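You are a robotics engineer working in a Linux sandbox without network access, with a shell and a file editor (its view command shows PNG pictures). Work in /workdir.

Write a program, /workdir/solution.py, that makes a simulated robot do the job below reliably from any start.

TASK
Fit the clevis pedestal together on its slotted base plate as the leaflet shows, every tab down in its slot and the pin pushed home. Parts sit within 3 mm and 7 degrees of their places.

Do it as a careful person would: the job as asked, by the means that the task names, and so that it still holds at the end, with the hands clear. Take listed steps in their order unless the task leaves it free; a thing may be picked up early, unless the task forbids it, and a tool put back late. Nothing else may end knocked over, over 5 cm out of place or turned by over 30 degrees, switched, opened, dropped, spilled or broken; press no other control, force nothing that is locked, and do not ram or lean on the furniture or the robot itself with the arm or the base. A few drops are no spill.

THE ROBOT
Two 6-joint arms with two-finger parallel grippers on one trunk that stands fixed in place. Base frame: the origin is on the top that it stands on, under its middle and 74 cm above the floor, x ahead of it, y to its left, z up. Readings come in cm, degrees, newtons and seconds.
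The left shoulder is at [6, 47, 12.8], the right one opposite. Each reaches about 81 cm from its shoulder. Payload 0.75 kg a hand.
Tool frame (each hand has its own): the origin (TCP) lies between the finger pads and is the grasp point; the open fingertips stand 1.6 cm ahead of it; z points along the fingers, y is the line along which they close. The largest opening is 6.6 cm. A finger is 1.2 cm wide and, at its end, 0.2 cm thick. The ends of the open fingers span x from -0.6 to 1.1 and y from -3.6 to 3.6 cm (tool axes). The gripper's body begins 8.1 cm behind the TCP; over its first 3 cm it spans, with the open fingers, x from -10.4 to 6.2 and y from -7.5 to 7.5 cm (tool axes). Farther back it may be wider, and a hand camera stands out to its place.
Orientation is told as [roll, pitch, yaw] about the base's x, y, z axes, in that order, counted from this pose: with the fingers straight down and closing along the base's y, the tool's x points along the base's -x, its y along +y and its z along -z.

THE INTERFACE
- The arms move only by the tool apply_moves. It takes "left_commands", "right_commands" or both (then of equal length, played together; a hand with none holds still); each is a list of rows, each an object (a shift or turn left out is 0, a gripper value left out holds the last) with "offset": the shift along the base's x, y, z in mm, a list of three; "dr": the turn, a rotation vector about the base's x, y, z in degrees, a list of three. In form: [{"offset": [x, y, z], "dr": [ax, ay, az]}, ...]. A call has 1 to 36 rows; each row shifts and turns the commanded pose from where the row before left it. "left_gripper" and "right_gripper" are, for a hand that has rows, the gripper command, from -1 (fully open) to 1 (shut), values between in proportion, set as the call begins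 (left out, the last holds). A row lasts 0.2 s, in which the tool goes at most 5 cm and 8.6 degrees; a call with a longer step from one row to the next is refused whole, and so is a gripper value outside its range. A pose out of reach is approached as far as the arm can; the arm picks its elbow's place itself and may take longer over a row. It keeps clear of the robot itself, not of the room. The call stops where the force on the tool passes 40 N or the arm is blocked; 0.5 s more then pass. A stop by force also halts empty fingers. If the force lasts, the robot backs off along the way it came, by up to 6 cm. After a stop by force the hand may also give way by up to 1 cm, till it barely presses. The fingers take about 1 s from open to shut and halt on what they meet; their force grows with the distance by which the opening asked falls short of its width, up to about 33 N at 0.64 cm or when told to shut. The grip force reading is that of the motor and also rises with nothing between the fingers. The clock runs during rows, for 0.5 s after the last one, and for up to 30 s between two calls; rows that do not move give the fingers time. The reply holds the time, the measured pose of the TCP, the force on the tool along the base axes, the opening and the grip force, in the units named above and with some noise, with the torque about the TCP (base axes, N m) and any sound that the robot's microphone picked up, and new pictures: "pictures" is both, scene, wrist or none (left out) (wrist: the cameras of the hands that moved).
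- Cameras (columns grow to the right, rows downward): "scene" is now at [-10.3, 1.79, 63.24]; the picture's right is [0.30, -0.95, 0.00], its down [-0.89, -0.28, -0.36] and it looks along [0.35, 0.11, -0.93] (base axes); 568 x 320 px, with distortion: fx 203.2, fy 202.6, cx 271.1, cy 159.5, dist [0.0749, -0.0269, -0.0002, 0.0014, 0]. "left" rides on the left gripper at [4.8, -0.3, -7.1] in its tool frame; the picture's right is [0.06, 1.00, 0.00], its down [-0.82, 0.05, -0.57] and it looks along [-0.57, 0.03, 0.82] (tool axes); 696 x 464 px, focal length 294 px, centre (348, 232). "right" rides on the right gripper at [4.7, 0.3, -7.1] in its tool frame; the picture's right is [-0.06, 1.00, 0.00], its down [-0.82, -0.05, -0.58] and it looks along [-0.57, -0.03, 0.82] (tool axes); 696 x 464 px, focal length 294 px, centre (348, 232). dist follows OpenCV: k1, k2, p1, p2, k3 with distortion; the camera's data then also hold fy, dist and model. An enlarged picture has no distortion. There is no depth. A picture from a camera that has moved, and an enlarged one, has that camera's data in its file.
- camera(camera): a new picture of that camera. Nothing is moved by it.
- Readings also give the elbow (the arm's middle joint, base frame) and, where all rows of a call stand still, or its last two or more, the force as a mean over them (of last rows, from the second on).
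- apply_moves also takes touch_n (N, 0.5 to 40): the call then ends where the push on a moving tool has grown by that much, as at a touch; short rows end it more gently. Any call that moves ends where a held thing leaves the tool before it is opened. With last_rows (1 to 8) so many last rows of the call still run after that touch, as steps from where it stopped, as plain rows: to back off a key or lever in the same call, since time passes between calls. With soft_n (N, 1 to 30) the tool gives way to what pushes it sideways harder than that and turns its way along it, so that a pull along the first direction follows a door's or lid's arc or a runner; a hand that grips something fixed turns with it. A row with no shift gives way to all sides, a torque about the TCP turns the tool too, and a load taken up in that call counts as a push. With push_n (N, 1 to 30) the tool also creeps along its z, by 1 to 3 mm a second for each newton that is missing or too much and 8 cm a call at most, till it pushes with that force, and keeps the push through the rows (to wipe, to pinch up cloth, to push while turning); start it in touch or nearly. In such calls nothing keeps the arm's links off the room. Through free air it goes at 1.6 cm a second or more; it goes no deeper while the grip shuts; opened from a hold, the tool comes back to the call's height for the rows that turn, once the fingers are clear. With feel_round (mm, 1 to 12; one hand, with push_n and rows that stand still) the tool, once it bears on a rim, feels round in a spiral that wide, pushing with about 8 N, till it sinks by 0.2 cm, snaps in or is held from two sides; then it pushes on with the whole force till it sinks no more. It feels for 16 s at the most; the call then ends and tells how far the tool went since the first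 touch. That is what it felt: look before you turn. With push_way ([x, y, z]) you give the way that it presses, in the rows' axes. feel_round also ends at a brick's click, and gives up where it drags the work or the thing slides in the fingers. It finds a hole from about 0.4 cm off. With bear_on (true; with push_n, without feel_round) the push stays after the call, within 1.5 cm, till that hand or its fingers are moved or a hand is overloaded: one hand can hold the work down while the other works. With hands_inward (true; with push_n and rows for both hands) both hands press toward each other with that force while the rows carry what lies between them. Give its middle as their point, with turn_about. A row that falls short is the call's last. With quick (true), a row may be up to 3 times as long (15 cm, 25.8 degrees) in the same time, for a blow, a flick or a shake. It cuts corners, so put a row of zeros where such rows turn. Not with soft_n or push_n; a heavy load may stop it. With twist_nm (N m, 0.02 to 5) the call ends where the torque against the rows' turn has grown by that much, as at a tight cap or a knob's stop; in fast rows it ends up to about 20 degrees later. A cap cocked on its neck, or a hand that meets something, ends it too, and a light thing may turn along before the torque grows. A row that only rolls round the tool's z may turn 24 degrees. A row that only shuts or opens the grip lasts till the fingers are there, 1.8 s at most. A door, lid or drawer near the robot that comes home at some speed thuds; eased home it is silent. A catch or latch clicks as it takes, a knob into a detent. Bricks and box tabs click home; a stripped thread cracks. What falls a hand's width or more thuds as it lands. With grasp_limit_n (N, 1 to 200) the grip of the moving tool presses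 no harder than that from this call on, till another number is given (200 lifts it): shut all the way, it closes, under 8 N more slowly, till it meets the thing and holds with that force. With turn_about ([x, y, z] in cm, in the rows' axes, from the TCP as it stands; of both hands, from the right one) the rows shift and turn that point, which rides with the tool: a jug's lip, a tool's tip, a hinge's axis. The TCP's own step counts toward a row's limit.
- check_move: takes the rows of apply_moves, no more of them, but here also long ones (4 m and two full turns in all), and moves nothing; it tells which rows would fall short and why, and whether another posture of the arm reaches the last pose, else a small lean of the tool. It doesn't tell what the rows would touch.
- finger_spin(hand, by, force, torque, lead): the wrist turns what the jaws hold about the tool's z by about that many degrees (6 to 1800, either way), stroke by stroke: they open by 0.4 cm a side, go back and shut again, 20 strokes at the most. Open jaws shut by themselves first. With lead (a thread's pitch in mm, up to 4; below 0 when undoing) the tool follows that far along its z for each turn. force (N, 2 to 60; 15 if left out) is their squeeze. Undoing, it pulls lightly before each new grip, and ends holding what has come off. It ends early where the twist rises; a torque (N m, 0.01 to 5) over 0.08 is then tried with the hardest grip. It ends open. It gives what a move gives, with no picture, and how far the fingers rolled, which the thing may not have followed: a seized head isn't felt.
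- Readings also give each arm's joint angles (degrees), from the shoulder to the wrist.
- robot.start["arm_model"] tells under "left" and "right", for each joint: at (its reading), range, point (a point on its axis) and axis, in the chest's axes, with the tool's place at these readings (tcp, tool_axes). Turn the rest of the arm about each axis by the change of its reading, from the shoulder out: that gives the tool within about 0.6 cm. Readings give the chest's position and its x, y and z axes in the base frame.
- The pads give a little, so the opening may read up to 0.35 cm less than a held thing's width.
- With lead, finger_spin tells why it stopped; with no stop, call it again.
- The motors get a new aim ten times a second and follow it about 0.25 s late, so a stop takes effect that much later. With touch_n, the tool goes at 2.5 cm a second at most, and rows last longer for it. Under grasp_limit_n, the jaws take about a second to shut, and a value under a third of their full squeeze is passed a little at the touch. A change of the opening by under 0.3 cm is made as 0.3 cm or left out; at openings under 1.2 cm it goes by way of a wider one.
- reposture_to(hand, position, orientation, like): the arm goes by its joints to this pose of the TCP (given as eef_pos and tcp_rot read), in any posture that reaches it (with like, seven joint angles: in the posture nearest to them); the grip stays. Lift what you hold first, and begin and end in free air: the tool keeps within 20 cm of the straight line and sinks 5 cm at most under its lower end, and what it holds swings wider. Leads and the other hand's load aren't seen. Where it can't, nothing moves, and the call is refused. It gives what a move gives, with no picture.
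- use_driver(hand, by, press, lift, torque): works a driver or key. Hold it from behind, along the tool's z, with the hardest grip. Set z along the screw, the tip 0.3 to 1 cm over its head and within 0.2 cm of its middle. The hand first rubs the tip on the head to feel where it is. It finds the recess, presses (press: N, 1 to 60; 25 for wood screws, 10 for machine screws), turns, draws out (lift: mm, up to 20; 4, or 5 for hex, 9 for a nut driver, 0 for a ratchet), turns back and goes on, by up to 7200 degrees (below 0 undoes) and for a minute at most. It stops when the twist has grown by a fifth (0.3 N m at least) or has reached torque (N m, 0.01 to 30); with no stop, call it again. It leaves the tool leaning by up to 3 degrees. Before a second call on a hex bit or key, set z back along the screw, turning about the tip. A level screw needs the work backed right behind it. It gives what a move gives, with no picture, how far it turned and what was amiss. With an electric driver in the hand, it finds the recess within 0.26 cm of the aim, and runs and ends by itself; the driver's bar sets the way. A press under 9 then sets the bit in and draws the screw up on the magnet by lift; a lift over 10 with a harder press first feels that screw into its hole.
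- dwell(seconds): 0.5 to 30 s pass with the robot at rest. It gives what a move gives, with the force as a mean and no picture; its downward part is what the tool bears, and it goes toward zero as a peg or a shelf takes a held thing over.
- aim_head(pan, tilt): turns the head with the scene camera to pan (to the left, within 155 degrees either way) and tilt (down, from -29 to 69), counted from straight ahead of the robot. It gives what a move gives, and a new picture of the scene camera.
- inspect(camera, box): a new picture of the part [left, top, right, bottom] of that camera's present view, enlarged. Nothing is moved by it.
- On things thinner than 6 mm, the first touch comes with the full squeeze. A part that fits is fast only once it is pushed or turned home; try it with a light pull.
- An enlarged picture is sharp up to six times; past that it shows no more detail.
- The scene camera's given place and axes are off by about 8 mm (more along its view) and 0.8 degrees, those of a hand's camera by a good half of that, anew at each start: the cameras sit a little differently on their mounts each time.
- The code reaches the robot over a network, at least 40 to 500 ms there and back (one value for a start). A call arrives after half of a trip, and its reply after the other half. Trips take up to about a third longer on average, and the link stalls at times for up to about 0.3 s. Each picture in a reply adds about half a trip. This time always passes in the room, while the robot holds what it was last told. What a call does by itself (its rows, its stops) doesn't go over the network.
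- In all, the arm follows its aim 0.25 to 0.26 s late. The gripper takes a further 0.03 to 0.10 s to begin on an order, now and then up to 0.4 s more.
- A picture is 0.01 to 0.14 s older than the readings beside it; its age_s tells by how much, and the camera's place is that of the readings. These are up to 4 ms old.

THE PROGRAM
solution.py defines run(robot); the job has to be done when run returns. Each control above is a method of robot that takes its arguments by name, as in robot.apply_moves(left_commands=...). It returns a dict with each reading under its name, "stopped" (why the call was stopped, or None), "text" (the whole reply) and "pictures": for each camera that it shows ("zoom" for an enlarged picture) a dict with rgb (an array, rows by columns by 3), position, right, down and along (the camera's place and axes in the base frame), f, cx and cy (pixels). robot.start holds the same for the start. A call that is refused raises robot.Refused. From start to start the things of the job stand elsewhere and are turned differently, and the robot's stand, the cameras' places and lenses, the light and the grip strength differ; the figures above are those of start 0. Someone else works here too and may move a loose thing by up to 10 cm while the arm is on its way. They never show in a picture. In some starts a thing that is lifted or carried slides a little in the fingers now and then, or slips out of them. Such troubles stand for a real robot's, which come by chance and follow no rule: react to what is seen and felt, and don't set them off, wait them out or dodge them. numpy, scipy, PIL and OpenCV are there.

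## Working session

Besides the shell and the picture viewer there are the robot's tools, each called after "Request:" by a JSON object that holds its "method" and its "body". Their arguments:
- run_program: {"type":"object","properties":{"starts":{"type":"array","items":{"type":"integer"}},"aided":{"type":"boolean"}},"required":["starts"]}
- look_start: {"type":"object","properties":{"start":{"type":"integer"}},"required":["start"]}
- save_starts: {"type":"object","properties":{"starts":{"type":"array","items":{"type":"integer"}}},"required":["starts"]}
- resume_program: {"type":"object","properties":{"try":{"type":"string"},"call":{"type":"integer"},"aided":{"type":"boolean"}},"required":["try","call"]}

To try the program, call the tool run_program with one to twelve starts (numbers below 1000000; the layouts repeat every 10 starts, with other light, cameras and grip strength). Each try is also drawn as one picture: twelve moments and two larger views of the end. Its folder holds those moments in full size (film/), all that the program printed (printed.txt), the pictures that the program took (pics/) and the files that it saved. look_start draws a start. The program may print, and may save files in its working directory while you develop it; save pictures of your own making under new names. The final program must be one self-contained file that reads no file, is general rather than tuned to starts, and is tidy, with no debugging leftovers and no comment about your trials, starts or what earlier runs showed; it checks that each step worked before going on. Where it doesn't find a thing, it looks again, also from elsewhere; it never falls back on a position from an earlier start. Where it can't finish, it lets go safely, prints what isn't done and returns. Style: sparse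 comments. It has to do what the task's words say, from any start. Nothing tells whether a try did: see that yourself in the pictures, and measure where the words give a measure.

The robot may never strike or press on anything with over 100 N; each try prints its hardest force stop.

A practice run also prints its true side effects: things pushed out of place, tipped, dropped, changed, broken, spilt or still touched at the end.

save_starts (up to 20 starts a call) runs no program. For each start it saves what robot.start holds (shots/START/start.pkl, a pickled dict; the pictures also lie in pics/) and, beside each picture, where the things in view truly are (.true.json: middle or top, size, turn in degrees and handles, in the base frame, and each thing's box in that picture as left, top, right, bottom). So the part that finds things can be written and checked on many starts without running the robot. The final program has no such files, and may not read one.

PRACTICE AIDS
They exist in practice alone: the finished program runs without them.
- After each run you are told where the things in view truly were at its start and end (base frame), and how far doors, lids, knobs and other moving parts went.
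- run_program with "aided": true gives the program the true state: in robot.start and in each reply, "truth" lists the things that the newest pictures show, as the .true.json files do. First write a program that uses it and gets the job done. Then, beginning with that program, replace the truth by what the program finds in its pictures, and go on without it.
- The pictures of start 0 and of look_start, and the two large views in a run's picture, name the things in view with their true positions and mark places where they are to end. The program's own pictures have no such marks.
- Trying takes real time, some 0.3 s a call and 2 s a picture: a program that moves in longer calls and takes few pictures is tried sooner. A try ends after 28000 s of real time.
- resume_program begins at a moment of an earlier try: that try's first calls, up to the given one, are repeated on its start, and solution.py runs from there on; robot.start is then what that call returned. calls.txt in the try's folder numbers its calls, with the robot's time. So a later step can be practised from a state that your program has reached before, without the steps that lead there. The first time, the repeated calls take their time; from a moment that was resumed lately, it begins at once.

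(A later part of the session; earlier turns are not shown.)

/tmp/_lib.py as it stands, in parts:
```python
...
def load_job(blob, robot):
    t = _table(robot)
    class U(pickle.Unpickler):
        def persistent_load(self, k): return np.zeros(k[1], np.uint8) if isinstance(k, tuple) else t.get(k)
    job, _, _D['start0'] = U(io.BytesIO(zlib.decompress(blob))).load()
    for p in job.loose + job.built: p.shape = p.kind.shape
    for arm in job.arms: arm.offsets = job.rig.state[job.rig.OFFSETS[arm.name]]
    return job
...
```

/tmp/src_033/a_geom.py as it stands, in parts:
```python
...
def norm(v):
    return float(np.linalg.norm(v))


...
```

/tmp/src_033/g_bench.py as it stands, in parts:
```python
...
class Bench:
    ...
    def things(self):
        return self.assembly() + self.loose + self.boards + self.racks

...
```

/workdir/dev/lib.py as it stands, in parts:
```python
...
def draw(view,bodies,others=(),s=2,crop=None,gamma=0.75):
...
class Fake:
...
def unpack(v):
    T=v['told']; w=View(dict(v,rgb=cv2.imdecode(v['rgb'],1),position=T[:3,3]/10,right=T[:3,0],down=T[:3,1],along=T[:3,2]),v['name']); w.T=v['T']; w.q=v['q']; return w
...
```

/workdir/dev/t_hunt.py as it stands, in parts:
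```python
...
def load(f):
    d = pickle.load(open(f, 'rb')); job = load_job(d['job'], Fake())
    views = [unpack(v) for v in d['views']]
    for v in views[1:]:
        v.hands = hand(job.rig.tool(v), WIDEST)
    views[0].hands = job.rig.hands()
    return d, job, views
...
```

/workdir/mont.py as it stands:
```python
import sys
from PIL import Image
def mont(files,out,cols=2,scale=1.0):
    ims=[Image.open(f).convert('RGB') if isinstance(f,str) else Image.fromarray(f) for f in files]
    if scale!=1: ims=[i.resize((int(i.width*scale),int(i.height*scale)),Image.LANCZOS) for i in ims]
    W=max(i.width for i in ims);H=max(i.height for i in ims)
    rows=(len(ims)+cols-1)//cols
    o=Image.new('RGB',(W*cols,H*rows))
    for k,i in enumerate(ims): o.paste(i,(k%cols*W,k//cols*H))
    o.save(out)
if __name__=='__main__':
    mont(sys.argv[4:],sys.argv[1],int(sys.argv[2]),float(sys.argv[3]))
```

```bash
cd /workdir; grep -E "==|TROUBLE|STOP|UNSEATED|GONE|hunt|DROP|search" runs/033_start69/log.txt | cut -c1-220 | sed -n 4,30p; echo; grep -A8 "== clevis pin" runs/033_start63/log.txt | cut -c1-400 | head -14;  grep -hE "audit|DOUBT" runs/033_*/log.txt | cut -c1-150 | head -50
```

```text
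240 == cross web | r tip[ 2.  0. 33.] at[ 201. -312.   60.] z[-0.  0. -1.] face1 | r tip[ 2.  0. 33.] at[182. -10.  55.] z[ 0.  0. -1.] face-14 True
299 == cross web | r tip[ 2.  0. 33.] at[ 201. -357.   60.] z[-0.  0. -1.] face1 | r tip[ 2.  0. 33.] at[192.  34.  55.] z[ 0.  0. -1.] face-14 True
328 DROP cross web [ 214.83 -309.27   93.44]
329 TROUBLE the right hand has lost its load 
342 search ['cross web'] [ 220. -401.    3.] [ 215. -308.  114.] [ 212. -394.   15.] [ 147. -408.   15.] [ 168. -496.   15.]
364   hunt cross web 280 0.61 [0.47 0.55 0.77] [ 215.67 -398.52    6.7 ] [-0.01 -0.99 -0.11] 31
364 == cross web | r tip[ 0. -2. 25.] at[ 219. -404.   20.] z[ 0.    0.11 -0.99] face4 | r tip[ 0. -2. 25.] at[297. -97.  68.] z[-0.    0.71 -0.71] face-175 | l tip[33.  0. 15.] at[337. -79.  66.] z[-0.   -0.71 -0.71] fa
430 TROUBLE the cross web is not where it was 
443 search ['cross web'] [ 187. -440.    3.] [ 213. -399.    5.] [ 185. -427.   15.] [ 167. -496.   15.] [ 196. -197.   15.]
464   hunt cross web 1 0.31 [0.1  0.34] [ 115.87 -479.84   98.61] [0.61 0.68 0.4 ] 1
508   hunt cross web -13 0.29 [0.19 0.53 0.19] [ 125.01 -373.29   50.27] [ 0.83 -0.04 -0.55] 1
556   hunt cross web 57 0.61 [0.36 0.64] [ 134.96 -576.64   64.54] [-0.91 -0.26 -0.31] 1
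556 == cross web | r tip[ 2.  0. 33.] at[ 126. -591.   78.] z[-0.14  0.23 -0.96] face-135 | r tip[ 2.  0. 33.] at[ 315. -168.  101.] z[ 0.    0.83 -0.56] face90 | l tip[33.  0. 15.] at[ 315. -132.   58.] z[ 0.   -0.83 -0
692 TROUBLE the cross web is not where it was 
712 search ['cross web'] [ 187. -440.    3.] [ 135. -577.   65.] [ 185. -427.   15.] [ 167. -496.   15.] [ 96. 349.  15.]
735   hunt cross web 8 0.36 [0.07 0.38] [ 108.66 -497.68   62.1 ] [ 0.79 -0.6   0.1 ] 1
785   hunt cross web 23 0.36 [0.18 0.65] [  66.24 -576.85   64.82] [-0.83  0.15  0.54] 2
834   hunt cross web 32 0.93 [0.93] [ 133.1  -660.49   39.  ] [0.51 0.83 0.24] 1
880   hunt cross web -1 0.29 [0.12 0.77] [-32.78 287.64  57.33] [0.54 0.79 0.28] 1
912 search ['cross web'] [ 187. -440.    3.] [ 135. -577.   65.] [ 185. -427.   15.] [ 167. -496.   15.] [ 96. 349.  15.]
934   hunt cross web -23 0.27 [0.56 0.19 0.16] [ 116.32 -355.99   74.93] [-0.79 -0.19  0.59] 1
984   hunt cross web 17 0.35 [0.3  0.45] [ 186.08 -682.27   25.12] [-0.01 -0.35  0.94] 1
1032   hunt cross web 53 0.38 [0.59 0.12 0.64] [ 185.38 -440.34    3.87] [ 0.01 -1.    0.  ] 1
1076   hunt cross web 44 0.48 [0.47 0.49] [133.32 389.01  31.07] [-0.06  0.19  0.98] 1
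1105 search ['cross web'] [ 187. -440.    3.] [ 135. -577.   65.] [ 185. -427.   15.] [ 167. -497.   15.] [ 96. 349.  15.]
1127   hunt cross web -19 0.26 [0.24 0.07 0.58] [ 183.28 -522.11   50.28] [-0.89 -0.15 -0.43] 1
1177   hunt cross web 26 0.37 [0.18 0.64] [  68.67 -577.38   68.51] [ 0.82 -0.17  0.54] 1

1094 == clevis pin | l tip[-8.  0.  5.] at[145. 316.  33.] z[-0.01 -0.13 -0.99] face-90 | l tip[-8.  0.  5.] at[136. -28.  99.] z[ 0.24 -0.16 -0.96] face-99 True
1094     way right [ 300. -300.  190.]
1103     way left [180. 324.  92.]
1107   spot 0.89 124 [  0.35  -0.25   0.22  -1.82 179.91  -0.21] [-0. -0. -0.]
1110   spot 0.90 135 [ 0.    0.12 -0.02  0.21  0.42 -0.13] [ 0.01  0.06 -0.  ]
1117   grasp left 23.0 33.0 [ 0.19 -0.74  0.62 -0.07 -0.1   0.42]
1118     way left [146. 316.  68.] [162. 259.  74.] [177. 201.  68.] [193. 144.  62.] [208.  87.  68.] [224.  30.  74.] [239. -27.  56.] [255. -84.  61.] [200. -91. 109.] [126. -99. 109.]
1125 DROP clevis pin [181.63 197.17  55.28]
1125     SOUND ['heard: thud']
1089     audit long web 0.21 360 -> 0.26 496 [ 0.74 -0.29  6.26 -0.88 -1.93 -0.23]
1089     audit long web 0.22 388 -> 0.26 509 [ 0.16  0.08  6.1  -0.61 -1.51 -0.33]
1089     audit cross web 0.46 550 -> 0.46 549 [-0.   -0.    0.   -0.01  0.    0.  ]
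1089     audit cross web 0.43 492 -> 0.44 501 [-0.01 -0.02  0.   -0.03  0.01 -0.01]
1089     audit cross web 0.46 548 -> 0.46 548 [-0.    0.   -0.01 -0.   -0.   -0.  ]
1238     audit long web 0.22 381 -> 0.26 499 [ 1.11 -0.45  6.41 -1.09 -4.09 -0.66]
1238     audit long web 0.23 404 -> 0.25 498 [ 1.09 -0.06  5.8  -0.8  -3.31 -0.63]
1238     audit cross web 0.45 541 -> 0.45 542 [-0.   -0.    0.   -0.01 -0.01  0.  ]
1238     audit cross web 0.42 478 -> 0.42 477 [-0.   -0.    0.   -0.01  0.   -0.  ]
1238     audit cross web 0.46 550 -> 0.46 551 [ 0.   -0.   -0.01 -0.   -0.01 -0.  ]
1618     audit cross web 0.61 37 -> 0.76 42 [ 0.06  0.01 -1.52 -7.24  2.41  0.12]
1618   DOUBT cross web
1471     audit clevis lug 0.23 35 -> 0.84 130 [ 0.68 -0.74  0.42 -7.08  3.99  0.37]
1474     audit clevis lug 0.28 43 -> 0.83 130 [ 0.92 -0.83  0.48 -6.94  3.78  0.68]
992     audit long web 0.25 417 -> 0.25 413 [-0.03 -0.01 -0.07 -0.04  0.04 -0.  ]
992     audit long web 0.23 366 -> 0.23 365 [-0.01  0.1   0.15  0.14  0.01 -0.01]
992     audit cross web 0.45 554 -> 0.45 553 [-0.01 -0.02 -0.01 -0.04 -0.    0.01]
992     audit cross web 0.42 515 -> 0.43 514 [-0.01 -0.01 -0.01 -0.02 -0.01 -0.  ]
992     audit end gusset 0.25 101 -> 0.25 97 [ 0.04 -0.   -0.26 -0.3   0.21  0.57]
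1325     audit clevis lug 0.40 63 -> 0.88 141 [ 0.31 -0.41  0.14 -2.77  0.16 -0.62]
1366     audit long web 0.65 87 -> 0.83 65 [-0.21  1.24 -1.07  0.15 -1.46 -0.73]
1434     audit clevis lug 0.29 91 -> 0.80 269 [ 0.43 -0.03  0.37 -5.55  0.25  0.05]
1440     audit clevis lug 0.30 95 -> 0.80 268 [ 0.02 -0.29  0.06 -8.1   0.67 -0.31]
1443     audit clevis lug 0.30 95 -> 0.80 267 [ 0.1  -0.28  0.03 -8.22  0.47 -0.03]
1448     audit clevis lug 0.21 66 -> 0.79 253 [ -0.25   0.83   1.43 -17.06   1.88  -0.56]
1455     audit clevis lug 0.17 55 -> 0.81 261 [ -0.36   0.98   2.92 -17.36   1.62  -0.05]
1460     audit clevis lug 0.28 94 -> 0.71 220 [ 0.16  0.56  0.5   4.65 -0.16  0.19]
```

```bash
cd /workdir && awk '$1>=364 && $1<=470' runs/033_start69/log.txt | cut -c1-260; ls runs/033_start69 | grep -E "^(d0[345]|pan)" | tr '\n' ' '; cat > dev/t_views.py <<'E'
exec(open('/workdir/dev/lib.py').read())
d = pickle.load(open(sys.argv[1], 'rb')); job = load_job(d['job'], Fake())
views = [unpack(v) for v in d['views']]
tr = [t for t in d['truth'] or [] if d['place'] is None or norm(np.array(t['centre'][:2]) * 10 - d['place'][:2]) < 120]
print(d['place'], [(t['name'], t['centre'], t['yaw']) for t in tr])
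ims = [cv2.resize(draw(v, job.things(), [job.trunk], s=1), (696, 464)) for v in views]
ims = [im if k == 0 else im[::-1, ::-1] for k, im in enumerate(ims)]
ims += [0 * ims[0]] * (len(ims) % 2)
cv2.imwrite('/tmp/a.png', np.vstack([np.hstack(ims[k:k + 2]) for k in range(0, len(ims), 2)])[..., ::-1])
E
python dev/t_views.py runs/033_start69/pan0464.pkl
```

```text
364   hunt cross web 280 0.61 [0.47 0.55 0.77] [ 215.67 -398.52    6.7 ] [-0.01 -0.99 -0.11] 31
364 == cross web | r tip[ 0. -2. 25.] at[ 219. -404.   20.] z[ 0.    0.11 -0.99] face4 | r tip[ 0. -2. 25.] at[297. -97.  68.] z[-0.    0.71 -0.71] face-175 | l tip[33.  0. 15.] at[337. -79.  66.] z[-0.   -0.71 -0.71] face-0 | l tip[33.  0. 15.] at[229.  25.  
364     way right [ 217. -376.   84.]
426   spot 0.83 307 [  -3.9    -0.08   -1.98   11.82 -178.31  -19.81] [-0.    0.    0.01]
430   spot 0.13 44 [-0.01  0.03  0.42  0.15 -0.07  0.24] [0.1  0.03 0.29]
430 TROUBLE the cross web is not where it was 
432     way right [ 215. -406.   58.] [ 300. -300.  190.]
437    register scene 0.83 254 [ 0.03  0.01 -0.32 -0.22  0.03 -0.01]
443    register scene 0.83 254 [ 0.01 -0.01 -0.2  -0.3   0.13 -0.  ]
443 search ['cross web'] [ 187. -440.    3.] [ 213. -399.    5.] [ 185. -427.   15.] [ 167. -496.   15.] [ 196. -197.   15.]
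443     way right [ 106. -382.  213.]
452     way right [ 194. -539.  213.]
459     way right [ 300. -300.  190.]
464   hunt cross web 1 0.31 [0.1  0.34] [ 115.87 -479.84   98.61] [0.61 0.68 0.4 ] 1
464     way right [ 129. -344.  209.]
d0312_spot.jpg d0315_spot.jpg d0364_hunt.jpg d0426_spot.jpg d0430_spot.jpg d0556_hunt.jpg pan0060.pkl pan0364.pkl pan0464.pkl pan0508.pkl pan0556.pkl pan0735.pkl pan0785.pkl pan0834.pkl pan0880.pkl pan0934.pkl pan0984.pkl pan1032.pkl pan1076.pkl pan1127.pkl pan1177.pkl pan1222.pkl pan1267.pkl pan1322.pkl pan1372.pkl pan1417.pkl pan1461.pkl pan1511.pkl pan1561.pkl pan1610.pkl pan1653.pkl pan1707.pkl pan1758.pkl pan1792.pkl pan1838.pkl pan1892.pkl pan1942.pkl pan1990.pkl pan2034.pkl pan2088.pkl pan2138.pkl pan2186.pkl pan2232.pkl pan2287.pkl pan2337.pkl pan2385.pkl [ 186.63 -439.58    6.6 ] [('cross web', [17.5, -44.5, 0.3], -177.0)]
```

View /tmp/a.png

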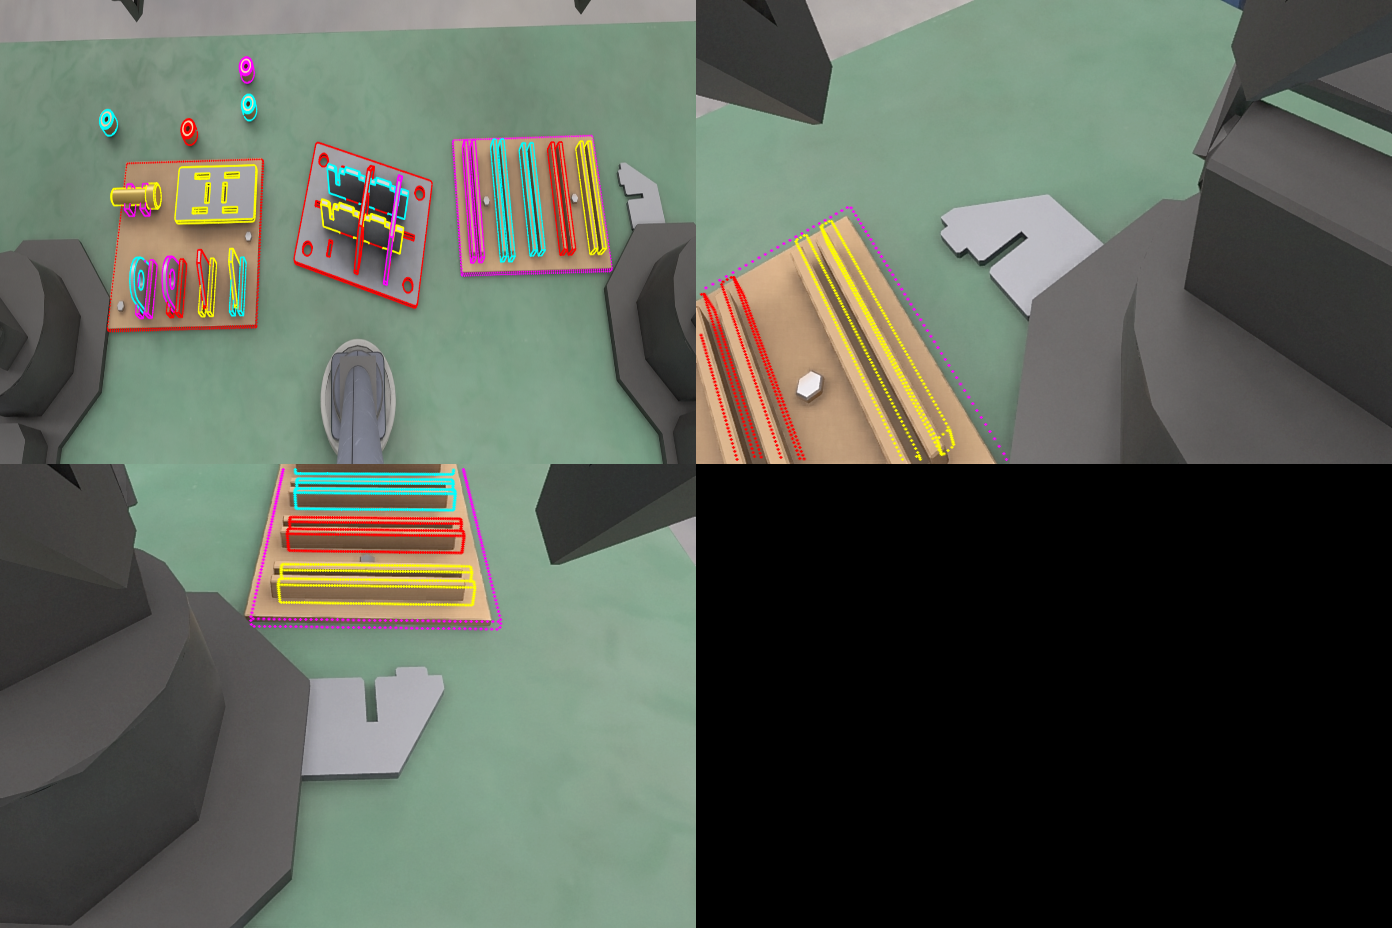

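```bash
cd /workdir && grep -lE "audit clevis lug" runs/033_*/log.txt; cat > dev/pinlog.sh <<'E'
awk -v a=$2 -v b=$3 '$1>=a && $1<=b' /workdir/runs/$1/log.txt | grep -vE "register|audit" | cut -c1-230 | awk '/ at /{ if (a==$0) next; a=$0 } {print}' | awk '/^[0-9]+ +lug/{sub(/^[0-9]+ +lug/,""); printf " L%s", $0; next} /^[0-9]+ +pin/{sub(/^[0-9]+ +pin/,""); printf " P%s", $0; next} {sub(/base \[.*/,""); printf "\n%s", $0}' | sed 's/  */ /g; s/\(\.[0-9][0-9]\)[0-9]*/\1/g' | cut -c1-230
E
grep -n "== clevis pin" runs/033_start6[05]/log.txt | cut -c1-330; sh dev/pinlog.sh 033_start65 1395 1530
```

```text
runs/033_start60/log.txt
runs/033_start61/log.txt
runs/033_start65/log.txt
runs/033_start60/log.txt:404:1386 == clevis pin | l tip[-8.  0. -5.] at[142. 311.  33.] z[ 0.02 -0.13 -0.99] face-90 | l tip[-8.  0. -5.] at[158. -34.  99.] z[ 0.16 -0.24 -0.96] face-120 True
runs/033_start65/log.txt:346:967 == clevis pin | l tip[-8.  0.  5.] at[144. 309.  33.] z[ 0.02 -0.13 -0.99] face-90 | l tip[-8.  0.  5.] at[145. -18.  99.] z[ 0.24 -0.16 -0.96] face-99 True
runs/033_start65/log.txt:362:1035 == clevis pin | l tip[48.  0. -4.] at[178. 367.  21.] z[-0.04  0.41 -0.91] face-95 | l tip[48.  0. -4.] at[238. 235.  46.] z[-0.35 -0.75 -0.56] face-38 | r tip[-6.  0.  5.] at[269. 214.  73.] z[ 0.35  0.75 -0.56] face178 | r tip[-6.  0.  5.] at[148. -16.  99.] z[ 0.02  0.13 -0.99] face83 True
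runs/033_start65/log.txt:374:1247 == clevis pin | l tip[46. -4. -1.] at[238. 236.  46.] z[-0.35 -0.75 -0.56] face-39 | l tip[46. -4. -1.] at[239. 236.  48.] z[-0.34 -0.72 -0.61] face-36 | r tip[-6.  0.  5.] at[269. 214.  73.] z[ 0.34  0.72 -0.61] face177 | r tip[-6.  0.  5.] at[148. -16.  99.] z[ 0.02  0.13 -0.99] face83 True
runs/033_start65/log.txt:384:1318 == clevis pin | l tip[45. -4. -1.] at[239. 235.  47.] z[-0.34 -0.72 -0.61] face-36 | l tip[45. -4. -1.] at[ 274. -119.   51.] z[-0.   -0.78 -0.63] face-170 | r tip[-6.  0.  5.] at[ 237. -124.   73.] z[-0.    0.78 -0.63] face-21 | r tip[-6.  0.  5.] at[148. -16.  99.] z[ 0.02  0.13 -0.99] face83 

1396 at [-65.95 1.19 -1.62 0.33 0.41 -0.08] [ 0.3 -3. -0.1]
1398 at [-62.47 0.56 -0.13 -0.26 -0.29 0.28] [-1. -4.3 -1.9]
1399 at [-61.75 0.92 -0.15 0.02 0.2 0.07] [-0.4 -3.2 -1.6]
1400 at [-59.89 0.01 0.34 0.02 0.03 0.27] [-1.2 -2.7 -1.3]
1402 at [-59.03 -0.04 0.26 0.03 -0.18 0.08] [-0.5 -2.4 -0.4]
1403 at [-58.93 -0.04 0.37 0.03 -0.19 -0.02] [-0.4 -3.2 -1.5]
1404 at [-57.18 -0.4 -0.01 -0.19 0.18 -0.18] [ 0.2 -3.4 -2. ]
1405 at [-55.13 -0.2 0.38 0.21 0.02 -0.03] [-1.4 -2. -2.9]
1405 look [0.87 0.67] 218 [ 0.12 -0.14 0.2 0.09 -0.04 -0.01] L [ 0.01 -0.09] L [0.03 0.04]
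1405 at [-55.19 -0.48 0.29 0.21 -0.02 -0.06] [-1.4 -2. -2.9]
1408 at [-53.33 -0.82 0.52 -0.01 0.27 -0.13] [-1.1 -3.5 -1.6]
1408 look [0.87 0.63] 217 [-0.04 0.21 0.05 0.59 0.12 -0.18] L [ 0.01 -0.16] L [ 0.03 -0.02]
1408 at [-53.38 -0.64 0.37 -0.01 0.41 -0.03] [-1.1 -3.5 -1.6]
1410 at [-51.45 0. 0.09 0.01 -0. -0.09] [-0.2 -3.6 -0.7]
1410 look [0.83 0.72] 217 [ 0. -0.07 -0.14 0.65 -0.11 -0.04] L [ 0.01 -0.09] L [-0. -0.]
1410 at [-51.3 0.04 0.31 0. -0.13 -0.19] [-0.2 -3.6 -0.7]
1413 at [-47.62 0.95 -0.39 0.3 -0.11 -0.06] [-0.5 -3.7 -1.7]
1413 look [0.86 0.72] 222 [ 0.16 0.02 0.17 0.81 0.11 -0.07] L [ 0.03 -0.1 ] L [0.06 0.1 ]
1413 at [-47.68 0.83 -0.51 0.3 -0.01 -0.1 ] [-0.5 -3.7 -1.7]
1416 at [-42.67 0.64 -0.72 0.29 -0.11 -0.11] [-0.7 -3.1 -1.6]
1416 look [0.85 0.69] 197 [-0.1 0.3 -0. 0.78 -0.02 -0.15] L [ 0.04 -0.11] L [0.02 0. ]
1416 at [-42.63 0.59 -0.72 0.29 -0.12 -0.07] [-0.7 -3.1 -1.6]
1420 at [-38.03 0.33 -0.65 0.28 -0.12 0. ] [-0.2 -4.3 -1.6]
1420 look [0.85 0.7 ] 177 [-0.2 0.18 0.23 0.68 0.05 -0.18] L [ 0.03 -0.12] L [ 0.01 -0. ]
1420 at [-37.99 0.43 -0.79 0.28 -0.06 0.08] [-0.2 -4.3 -1.6]
1423 at [-34.24 0.48 -0.18 0.17 0.02 -0.07] [-0.8 -4.1 -1.2]
1423 look [0.84 0.65] 174 [ 0.04 0.08 -0.06 0.82 -0.04 -0.01] L [ 0. -0.13] L [ 0.01 -0.02]
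1423 at [-34.14 0.39 -0.11 0.17 -0.01 -0.18] [-0.8 -4.1 -1.2]
1426 at [-32.31 0.46 -0.61 0.07 0.01 0.2 ] [-0.4 -3.5 -1. ]
1426 look [0.86 0.66] 175 [-0.11 0.09 -0.62 0.72 -0.07 -0.01] L [ 0.02 -0.16] L [ 0.04 -0.05]
1426 at [-32.34 0.38 -0.02 0.07 -0.04 0.09] [-0.4 -3.5 -1. ]
1428 at [-30.44 0.13 -0.19 -0.03 -0.16 -0.02] [-0.8 -4.1 -1.8]
1428 look [0.85 0.68] 178 [ 0.14 0.22 0.59 0.55 -0.01 -0.08] L [ 0.01 -0.25] L [ 0.03 -0.03]
1428 at [-30.42 0.18 -0.81 -0.03 -0.17 -0.04] [-0.8 -4.1 -1.8]
1431 at [-28.4 0.05 -0.83 -0.04 -0.06 0.04] [-0.1 -3.3 -2.5]
1431 look [0.85 0.63] 176 [-0.21 0.45 -0.24 0.79 0.19 -0.36] L [ 0.03 -0.17] L [ 0.04 -0.01]
1431 at [-28.37 0.61 -0.51 -0.04 0.11 0.33] [-0.1 -3.3 -2.5]
1434 at [-25.98 0.58 -0.59 0.25 0.1 0.05] [-1.6 -5.2 -1.3]
1434 look [0.8 0.54] 166 [ 0.34 -0.24 0.11 0.69 -0.2 0.16] L [0.34 5.49] L [ 0.05 -0.02]
1434 at [-26.03 0.23 -0.72 0.25 -0.11 -0.23] [-1.6 -5.2 -1.3]
1440 at [-25.07 -0.05 -0.41 0.15 -0.09 0.05] [ 0.5 -1.8 -0.7]
1440 look [0.85 0.56] 174 [ 0.27 0.09 0.09 0.71 0.02 -0.24] L [0.4 6.8] L [ 0.01 -0.04]
1440 at [-25.47 -0.14 -0.63 0.15 -0.08 0.23] [ 0.5 -1.8 -0.7]
1443 at [-25.58 -0.15 -0.49 -0.06 0.21 0.17] [-1. -4.4 -0.9]
1443 look [0.84 0.54] 173 [-0.09 0.2 0.15 0.71 0.05 0. ] L [0.38 6.76] L [ 0.03 -0.01]
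1443 at [-25.45 -0.18 -0.51 -0.06 0.24 0.05] [-1. -4.4 -0.9]
1448 at [-22.01 0.47 0.05 0.02 0.32 -0.17] [-1. -6.1 0.1]
1448 look [0.85 0.41] 154 [-0.13 0.14 -0.07 0.74 0.09 -0.22] L [ 1.1 16.85] L [ 0.08 -0.18]
1448 at [-21.93 0.43 0.18 0.02 0.38 -0.08] [-1. -6.1 0.1]
1455 at [-24.45 0.19 -0.38 0.05 -0.1 0.09] [ 0.2 -2.9 -1.6]
1455 look [0.87 0.47] 161 [-0.06 -0.1 0.11 0.36 0.18 -0.13] L [ 2.52 17.69] L [ 0.04 -0.06]
1455 at [-24.37 0.1 -0.52 0.05 0.06 0.22] [ 0.2 -2.9 -1.6]
1460 at [-27.53 -0.53 -0.55 -0.15 0.23 -0.1 ] [-0.8 -4.4 -2.1]
1460 look [0.85 0.66] 179 [-0.09 0.5 -0.05 0.72 -0.26 -0.08] L [ 0.27 -5.4 ] L [0.05 0.11]
1460 at [-27.47 -0.17 -0.46 -0.15 -0.04 -0.12] [-0.8 -4.4 -2.1]
1463 at [-26.94 0.33 -0.2 -0.05 -0.02 0.08] [-1.4 -2.8 -1.9]
1463 look [0.82 0.64] 185 [ 0.55 0.55 0.02 0.66 0.13 -0.03] L [ 0.07 -0.11] L [ 0.02 -0.06]
1463 at [-27.58 0.63 -0.3 -0.05 0.1 0.02] [-1.4 -2.8 -1.9]
1466 at [-25.19 0.43 -0.7 0.24 0.12 0.04] [-2.8 -3.7 -1. ]
1466 look [0.85 0.66] 186 [-0.21 -0.71 0.08 -0.36 -0.12 0.1 ] L [ 0.03 -0.16] L [0.01 0.15]
1466 at [-24.87 -0.12 -0.7 0.24 -0.01 -0. ] [-2.8 -3.7 -1. ]
1469 at [-20.95 0.04 -0.68 0.02 0.27 0.02] [-0.2 -2.6 -1.6]
1469 look [0.84 0.69] 189 [-0.47 -0.01 -0.35 0.61 -0.04 0.01] L [ 0.01 -0.14] L [0.02 0.08]
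1469 at [-20.6 -0.16 -0.39 0.02 0.24 -0.09] [-0.2 -2.6 -1.6]
1472 at [-16.57 -0.33 -0.55 -0.18 0.13 -0.03] [-1.6 -3.3 -0.7]
1472 look [0.83 0.65] 178 [-0.16 0.26 0.1 0.78 -0.09 -0.11] L [0.04 0.08] L [ 0.02 -0.02]
1472 at [-16.36 -0.04 -0.58 -0.18 0.04 -0.06] [-1.6 -3.3 -0.7]
1475 at [-11.82 -0.06 -0.56 0.01 -0.04 0.05] [-1.8 -3.5 0. ]
1475 look [0.8 0.63] 157 [ 0.43 0.16 -0.04 0.75 0.05 -0.21] L [0.07 0.02] L [ 0.04 -0.15]
1475 at [-12.2 -0.06 -0.58 0.01 0.01 0.13] [-1.8 -3.5 0. ]
1478 at [-6.19 -0.13 -0.5 -0. -0.1 -0.01] [-0.5 -4.7 -0.1]
1478 look [0.82 0.7 ] 156 [ 0.19 0.28 0.09 0.76 0.17 -0.2 ] L [ 0.04 -0.09] L [ 0.05 -0.18]
1478 at [-6.36 0.04 -0.61 -0. 0.05 0.12] [-0.5 -4.7 -0.1]
1480 at [-5.94 0.05 -0.47 -0.2 0.14 0.18] [-0.3 -3.6 -0.7]
1480 look [0.82 0.7 ] 158 [ 0.1 0.12 0.14 0.83 -0.06 -0.1 ] L [ 0.04 -0.15] L [ 0.04 -0.15]
1480 at [-6.11 0.02 -0.61 -0.2 0.07 0.18] [-0.3 -3.6 -0.7]
1485 review clevis pin False [-5.58 0.09 -0.78 -1.56 -0.14 0.07]
1485 way right [148. -16. 140.] [142. -55. 140.] [142. -55. 128.]
1494 press right 11.25 0.0 [ 0.14 0.42 -1.42] [-0.4 -1.7 -0.2]
1495 press right 11.25 2.82 [ 2.29 -0.38 0.08] [-0.5 -3.7 -0.4]
1496 press right 11.25 4.32 [4.22 0.38 0.2 ] [ 0.5 -3.2 0.2]
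1498 press right 11.25 5.82 [ 5.92 0.53 -0.11] [-0.9 -3.3 -0.1]
1499 press right 11.25 7.32 [7.67 0.98 0.14] [-0.9 -2.4 0.2]
1500 press right 11.25 8.82 [ 8.93 -0.38 -0.59] [-0.1 -3.5 0.9]
1501 press right 11.25 10.32 [10.15 -0.42 -1.19] [-1. -4.5 0.5] P [-4.51 0.24 -0.79] L [0.21 0.09] L [0.03 0.14]
1504 press right 11.25 11.82 [10.93 -0.07 -0.49] [ 0.8 -3.3 1.1] P [-3.98 0.26 -0.81] L [0.18 0.01] L [0.07 0.12]
1506 press right 11.25 13.32 [13.98 -0.14 1.3 ] [ 0.4 -1.8 0.7] P [ 0.75 0.16 -0.43]
1512 review clevis pin False [ 0.03 0.16 -0.73 -0.91 0. 0.06]
1516 way left [300. 300. 190.]
1522 way right [ 300. -300. 190.]
```

```bash
cd /workdir; ls; wc -l src/*; cat build.py; cat dev/lint.py; cat /tmp/cfg0.py
```

```text
build.py
dev
leaf.py
mont.py
pics
resume.py
runs
shots
solution.py
src
start0
    86 src/a_geom.py
   258 src/b_shape.py
   157 src/c_parts.py
   213 src/d_vision.py
   248 src/e_arm.py
   158 src/f_rig.py
   203 src/fa_survey.py
   210 src/g_bench.py
   260 src/h_plan.py
   245 src/i_eyes.py
   404 src/k_job.py
  2442 total
import glob,sys
final='--final' in sys.argv
files=sorted(glob.glob('/workdir/src/[a-y]*.py'))+([] if final else ['/workdir/dev/dbg.py'])+[a for a in sys.argv[1:] if a[0]!='-']
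s=''.join(open(f).read() for f in files)
if final: s=''.join(l for l in s.splitlines(True) if not l.rstrip().endswith('#D'))
open('/workdir/solution.py','w').write(s.rstrip()+'\n')
compile(s,'solution.py','exec')
import ast,sys,builtins,re,collections
src=open('/workdir/solution.py').read(); tree=ast.parse(src)
defs=set(dir(builtins)); attrs_set=set(); 
for n in ast.walk(tree):
    if isinstance(n,(ast.FunctionDef,ast.ClassDef)): defs.add(n.name); attrs_set.add(n.name)
    elif isinstance(n,ast.alias): defs.add((n.asname or n.name).split('.')[0])
    elif isinstance(n,ast.Attribute) and isinstance(n.ctx,ast.Store): attrs_set.add(n.attr)
for n in tree.body:
    if not isinstance(n,(ast.FunctionDef,ast.ClassDef)):
        defs|={m.id for m in ast.walk(n) if isinstance(m,ast.Name) and isinstance(m.ctx,ast.Store)}
    elif isinstance(n,ast.ClassDef):
        for b in n.body:
            if isinstance(b,ast.Assign): attrs_set|={m.id for m in ast.walk(b) if isinstance(m,ast.Name)}
fs=[n for n in tree.body if isinstance(n,ast.FunctionDef)]+[m for n in tree.body if isinstance(n,ast.ClassDef) for m in n.body if isinstance(m,ast.FunctionDef)]
for f in fs:
    st={m.id for m in ast.walk(f) if isinstance(m,ast.Name) and isinstance(m.ctx,ast.Store)}|{m.arg for m in ast.walk(f) if isinstance(m,ast.arg)}|{m.name for m in ast.walk(f) if isinstance(m,ast.ExceptHandler)}
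    ld={m.id for m in ast.walk(f) if isinstance(m,ast.Name) and isinstance(m.ctx,ast.Load)}
    if ld-st-defs: print('undefined in',f.name,ld-st-defs)
    if st-ld-{'_','self',None}: print('unused in',f.name,st-ld-{'_','self',None})
for n in ast.walk(tree):
    if isinstance(n,ast.Attribute) and isinstance(n.value,ast.Name) and n.value.id in('self','arm','part','kind','hold','entry','bench','survey','other','found','view') and n.attr not in attrs_set and not hasattr(list,n.attr): print('attr?',n.lineno,n.value.id,n.attr)
words=collections.Counter(re.findall(r'\w+',src))
print('once:',[w for w in (defs|attrs_set)-set(dir(builtins)) if words[w]==1])
print('long:',[i+1 for i,l in enumerate(src.split('\n')) if len(l)>120 and not l.endswith('#D')])
_D['cap'] = 3000
```

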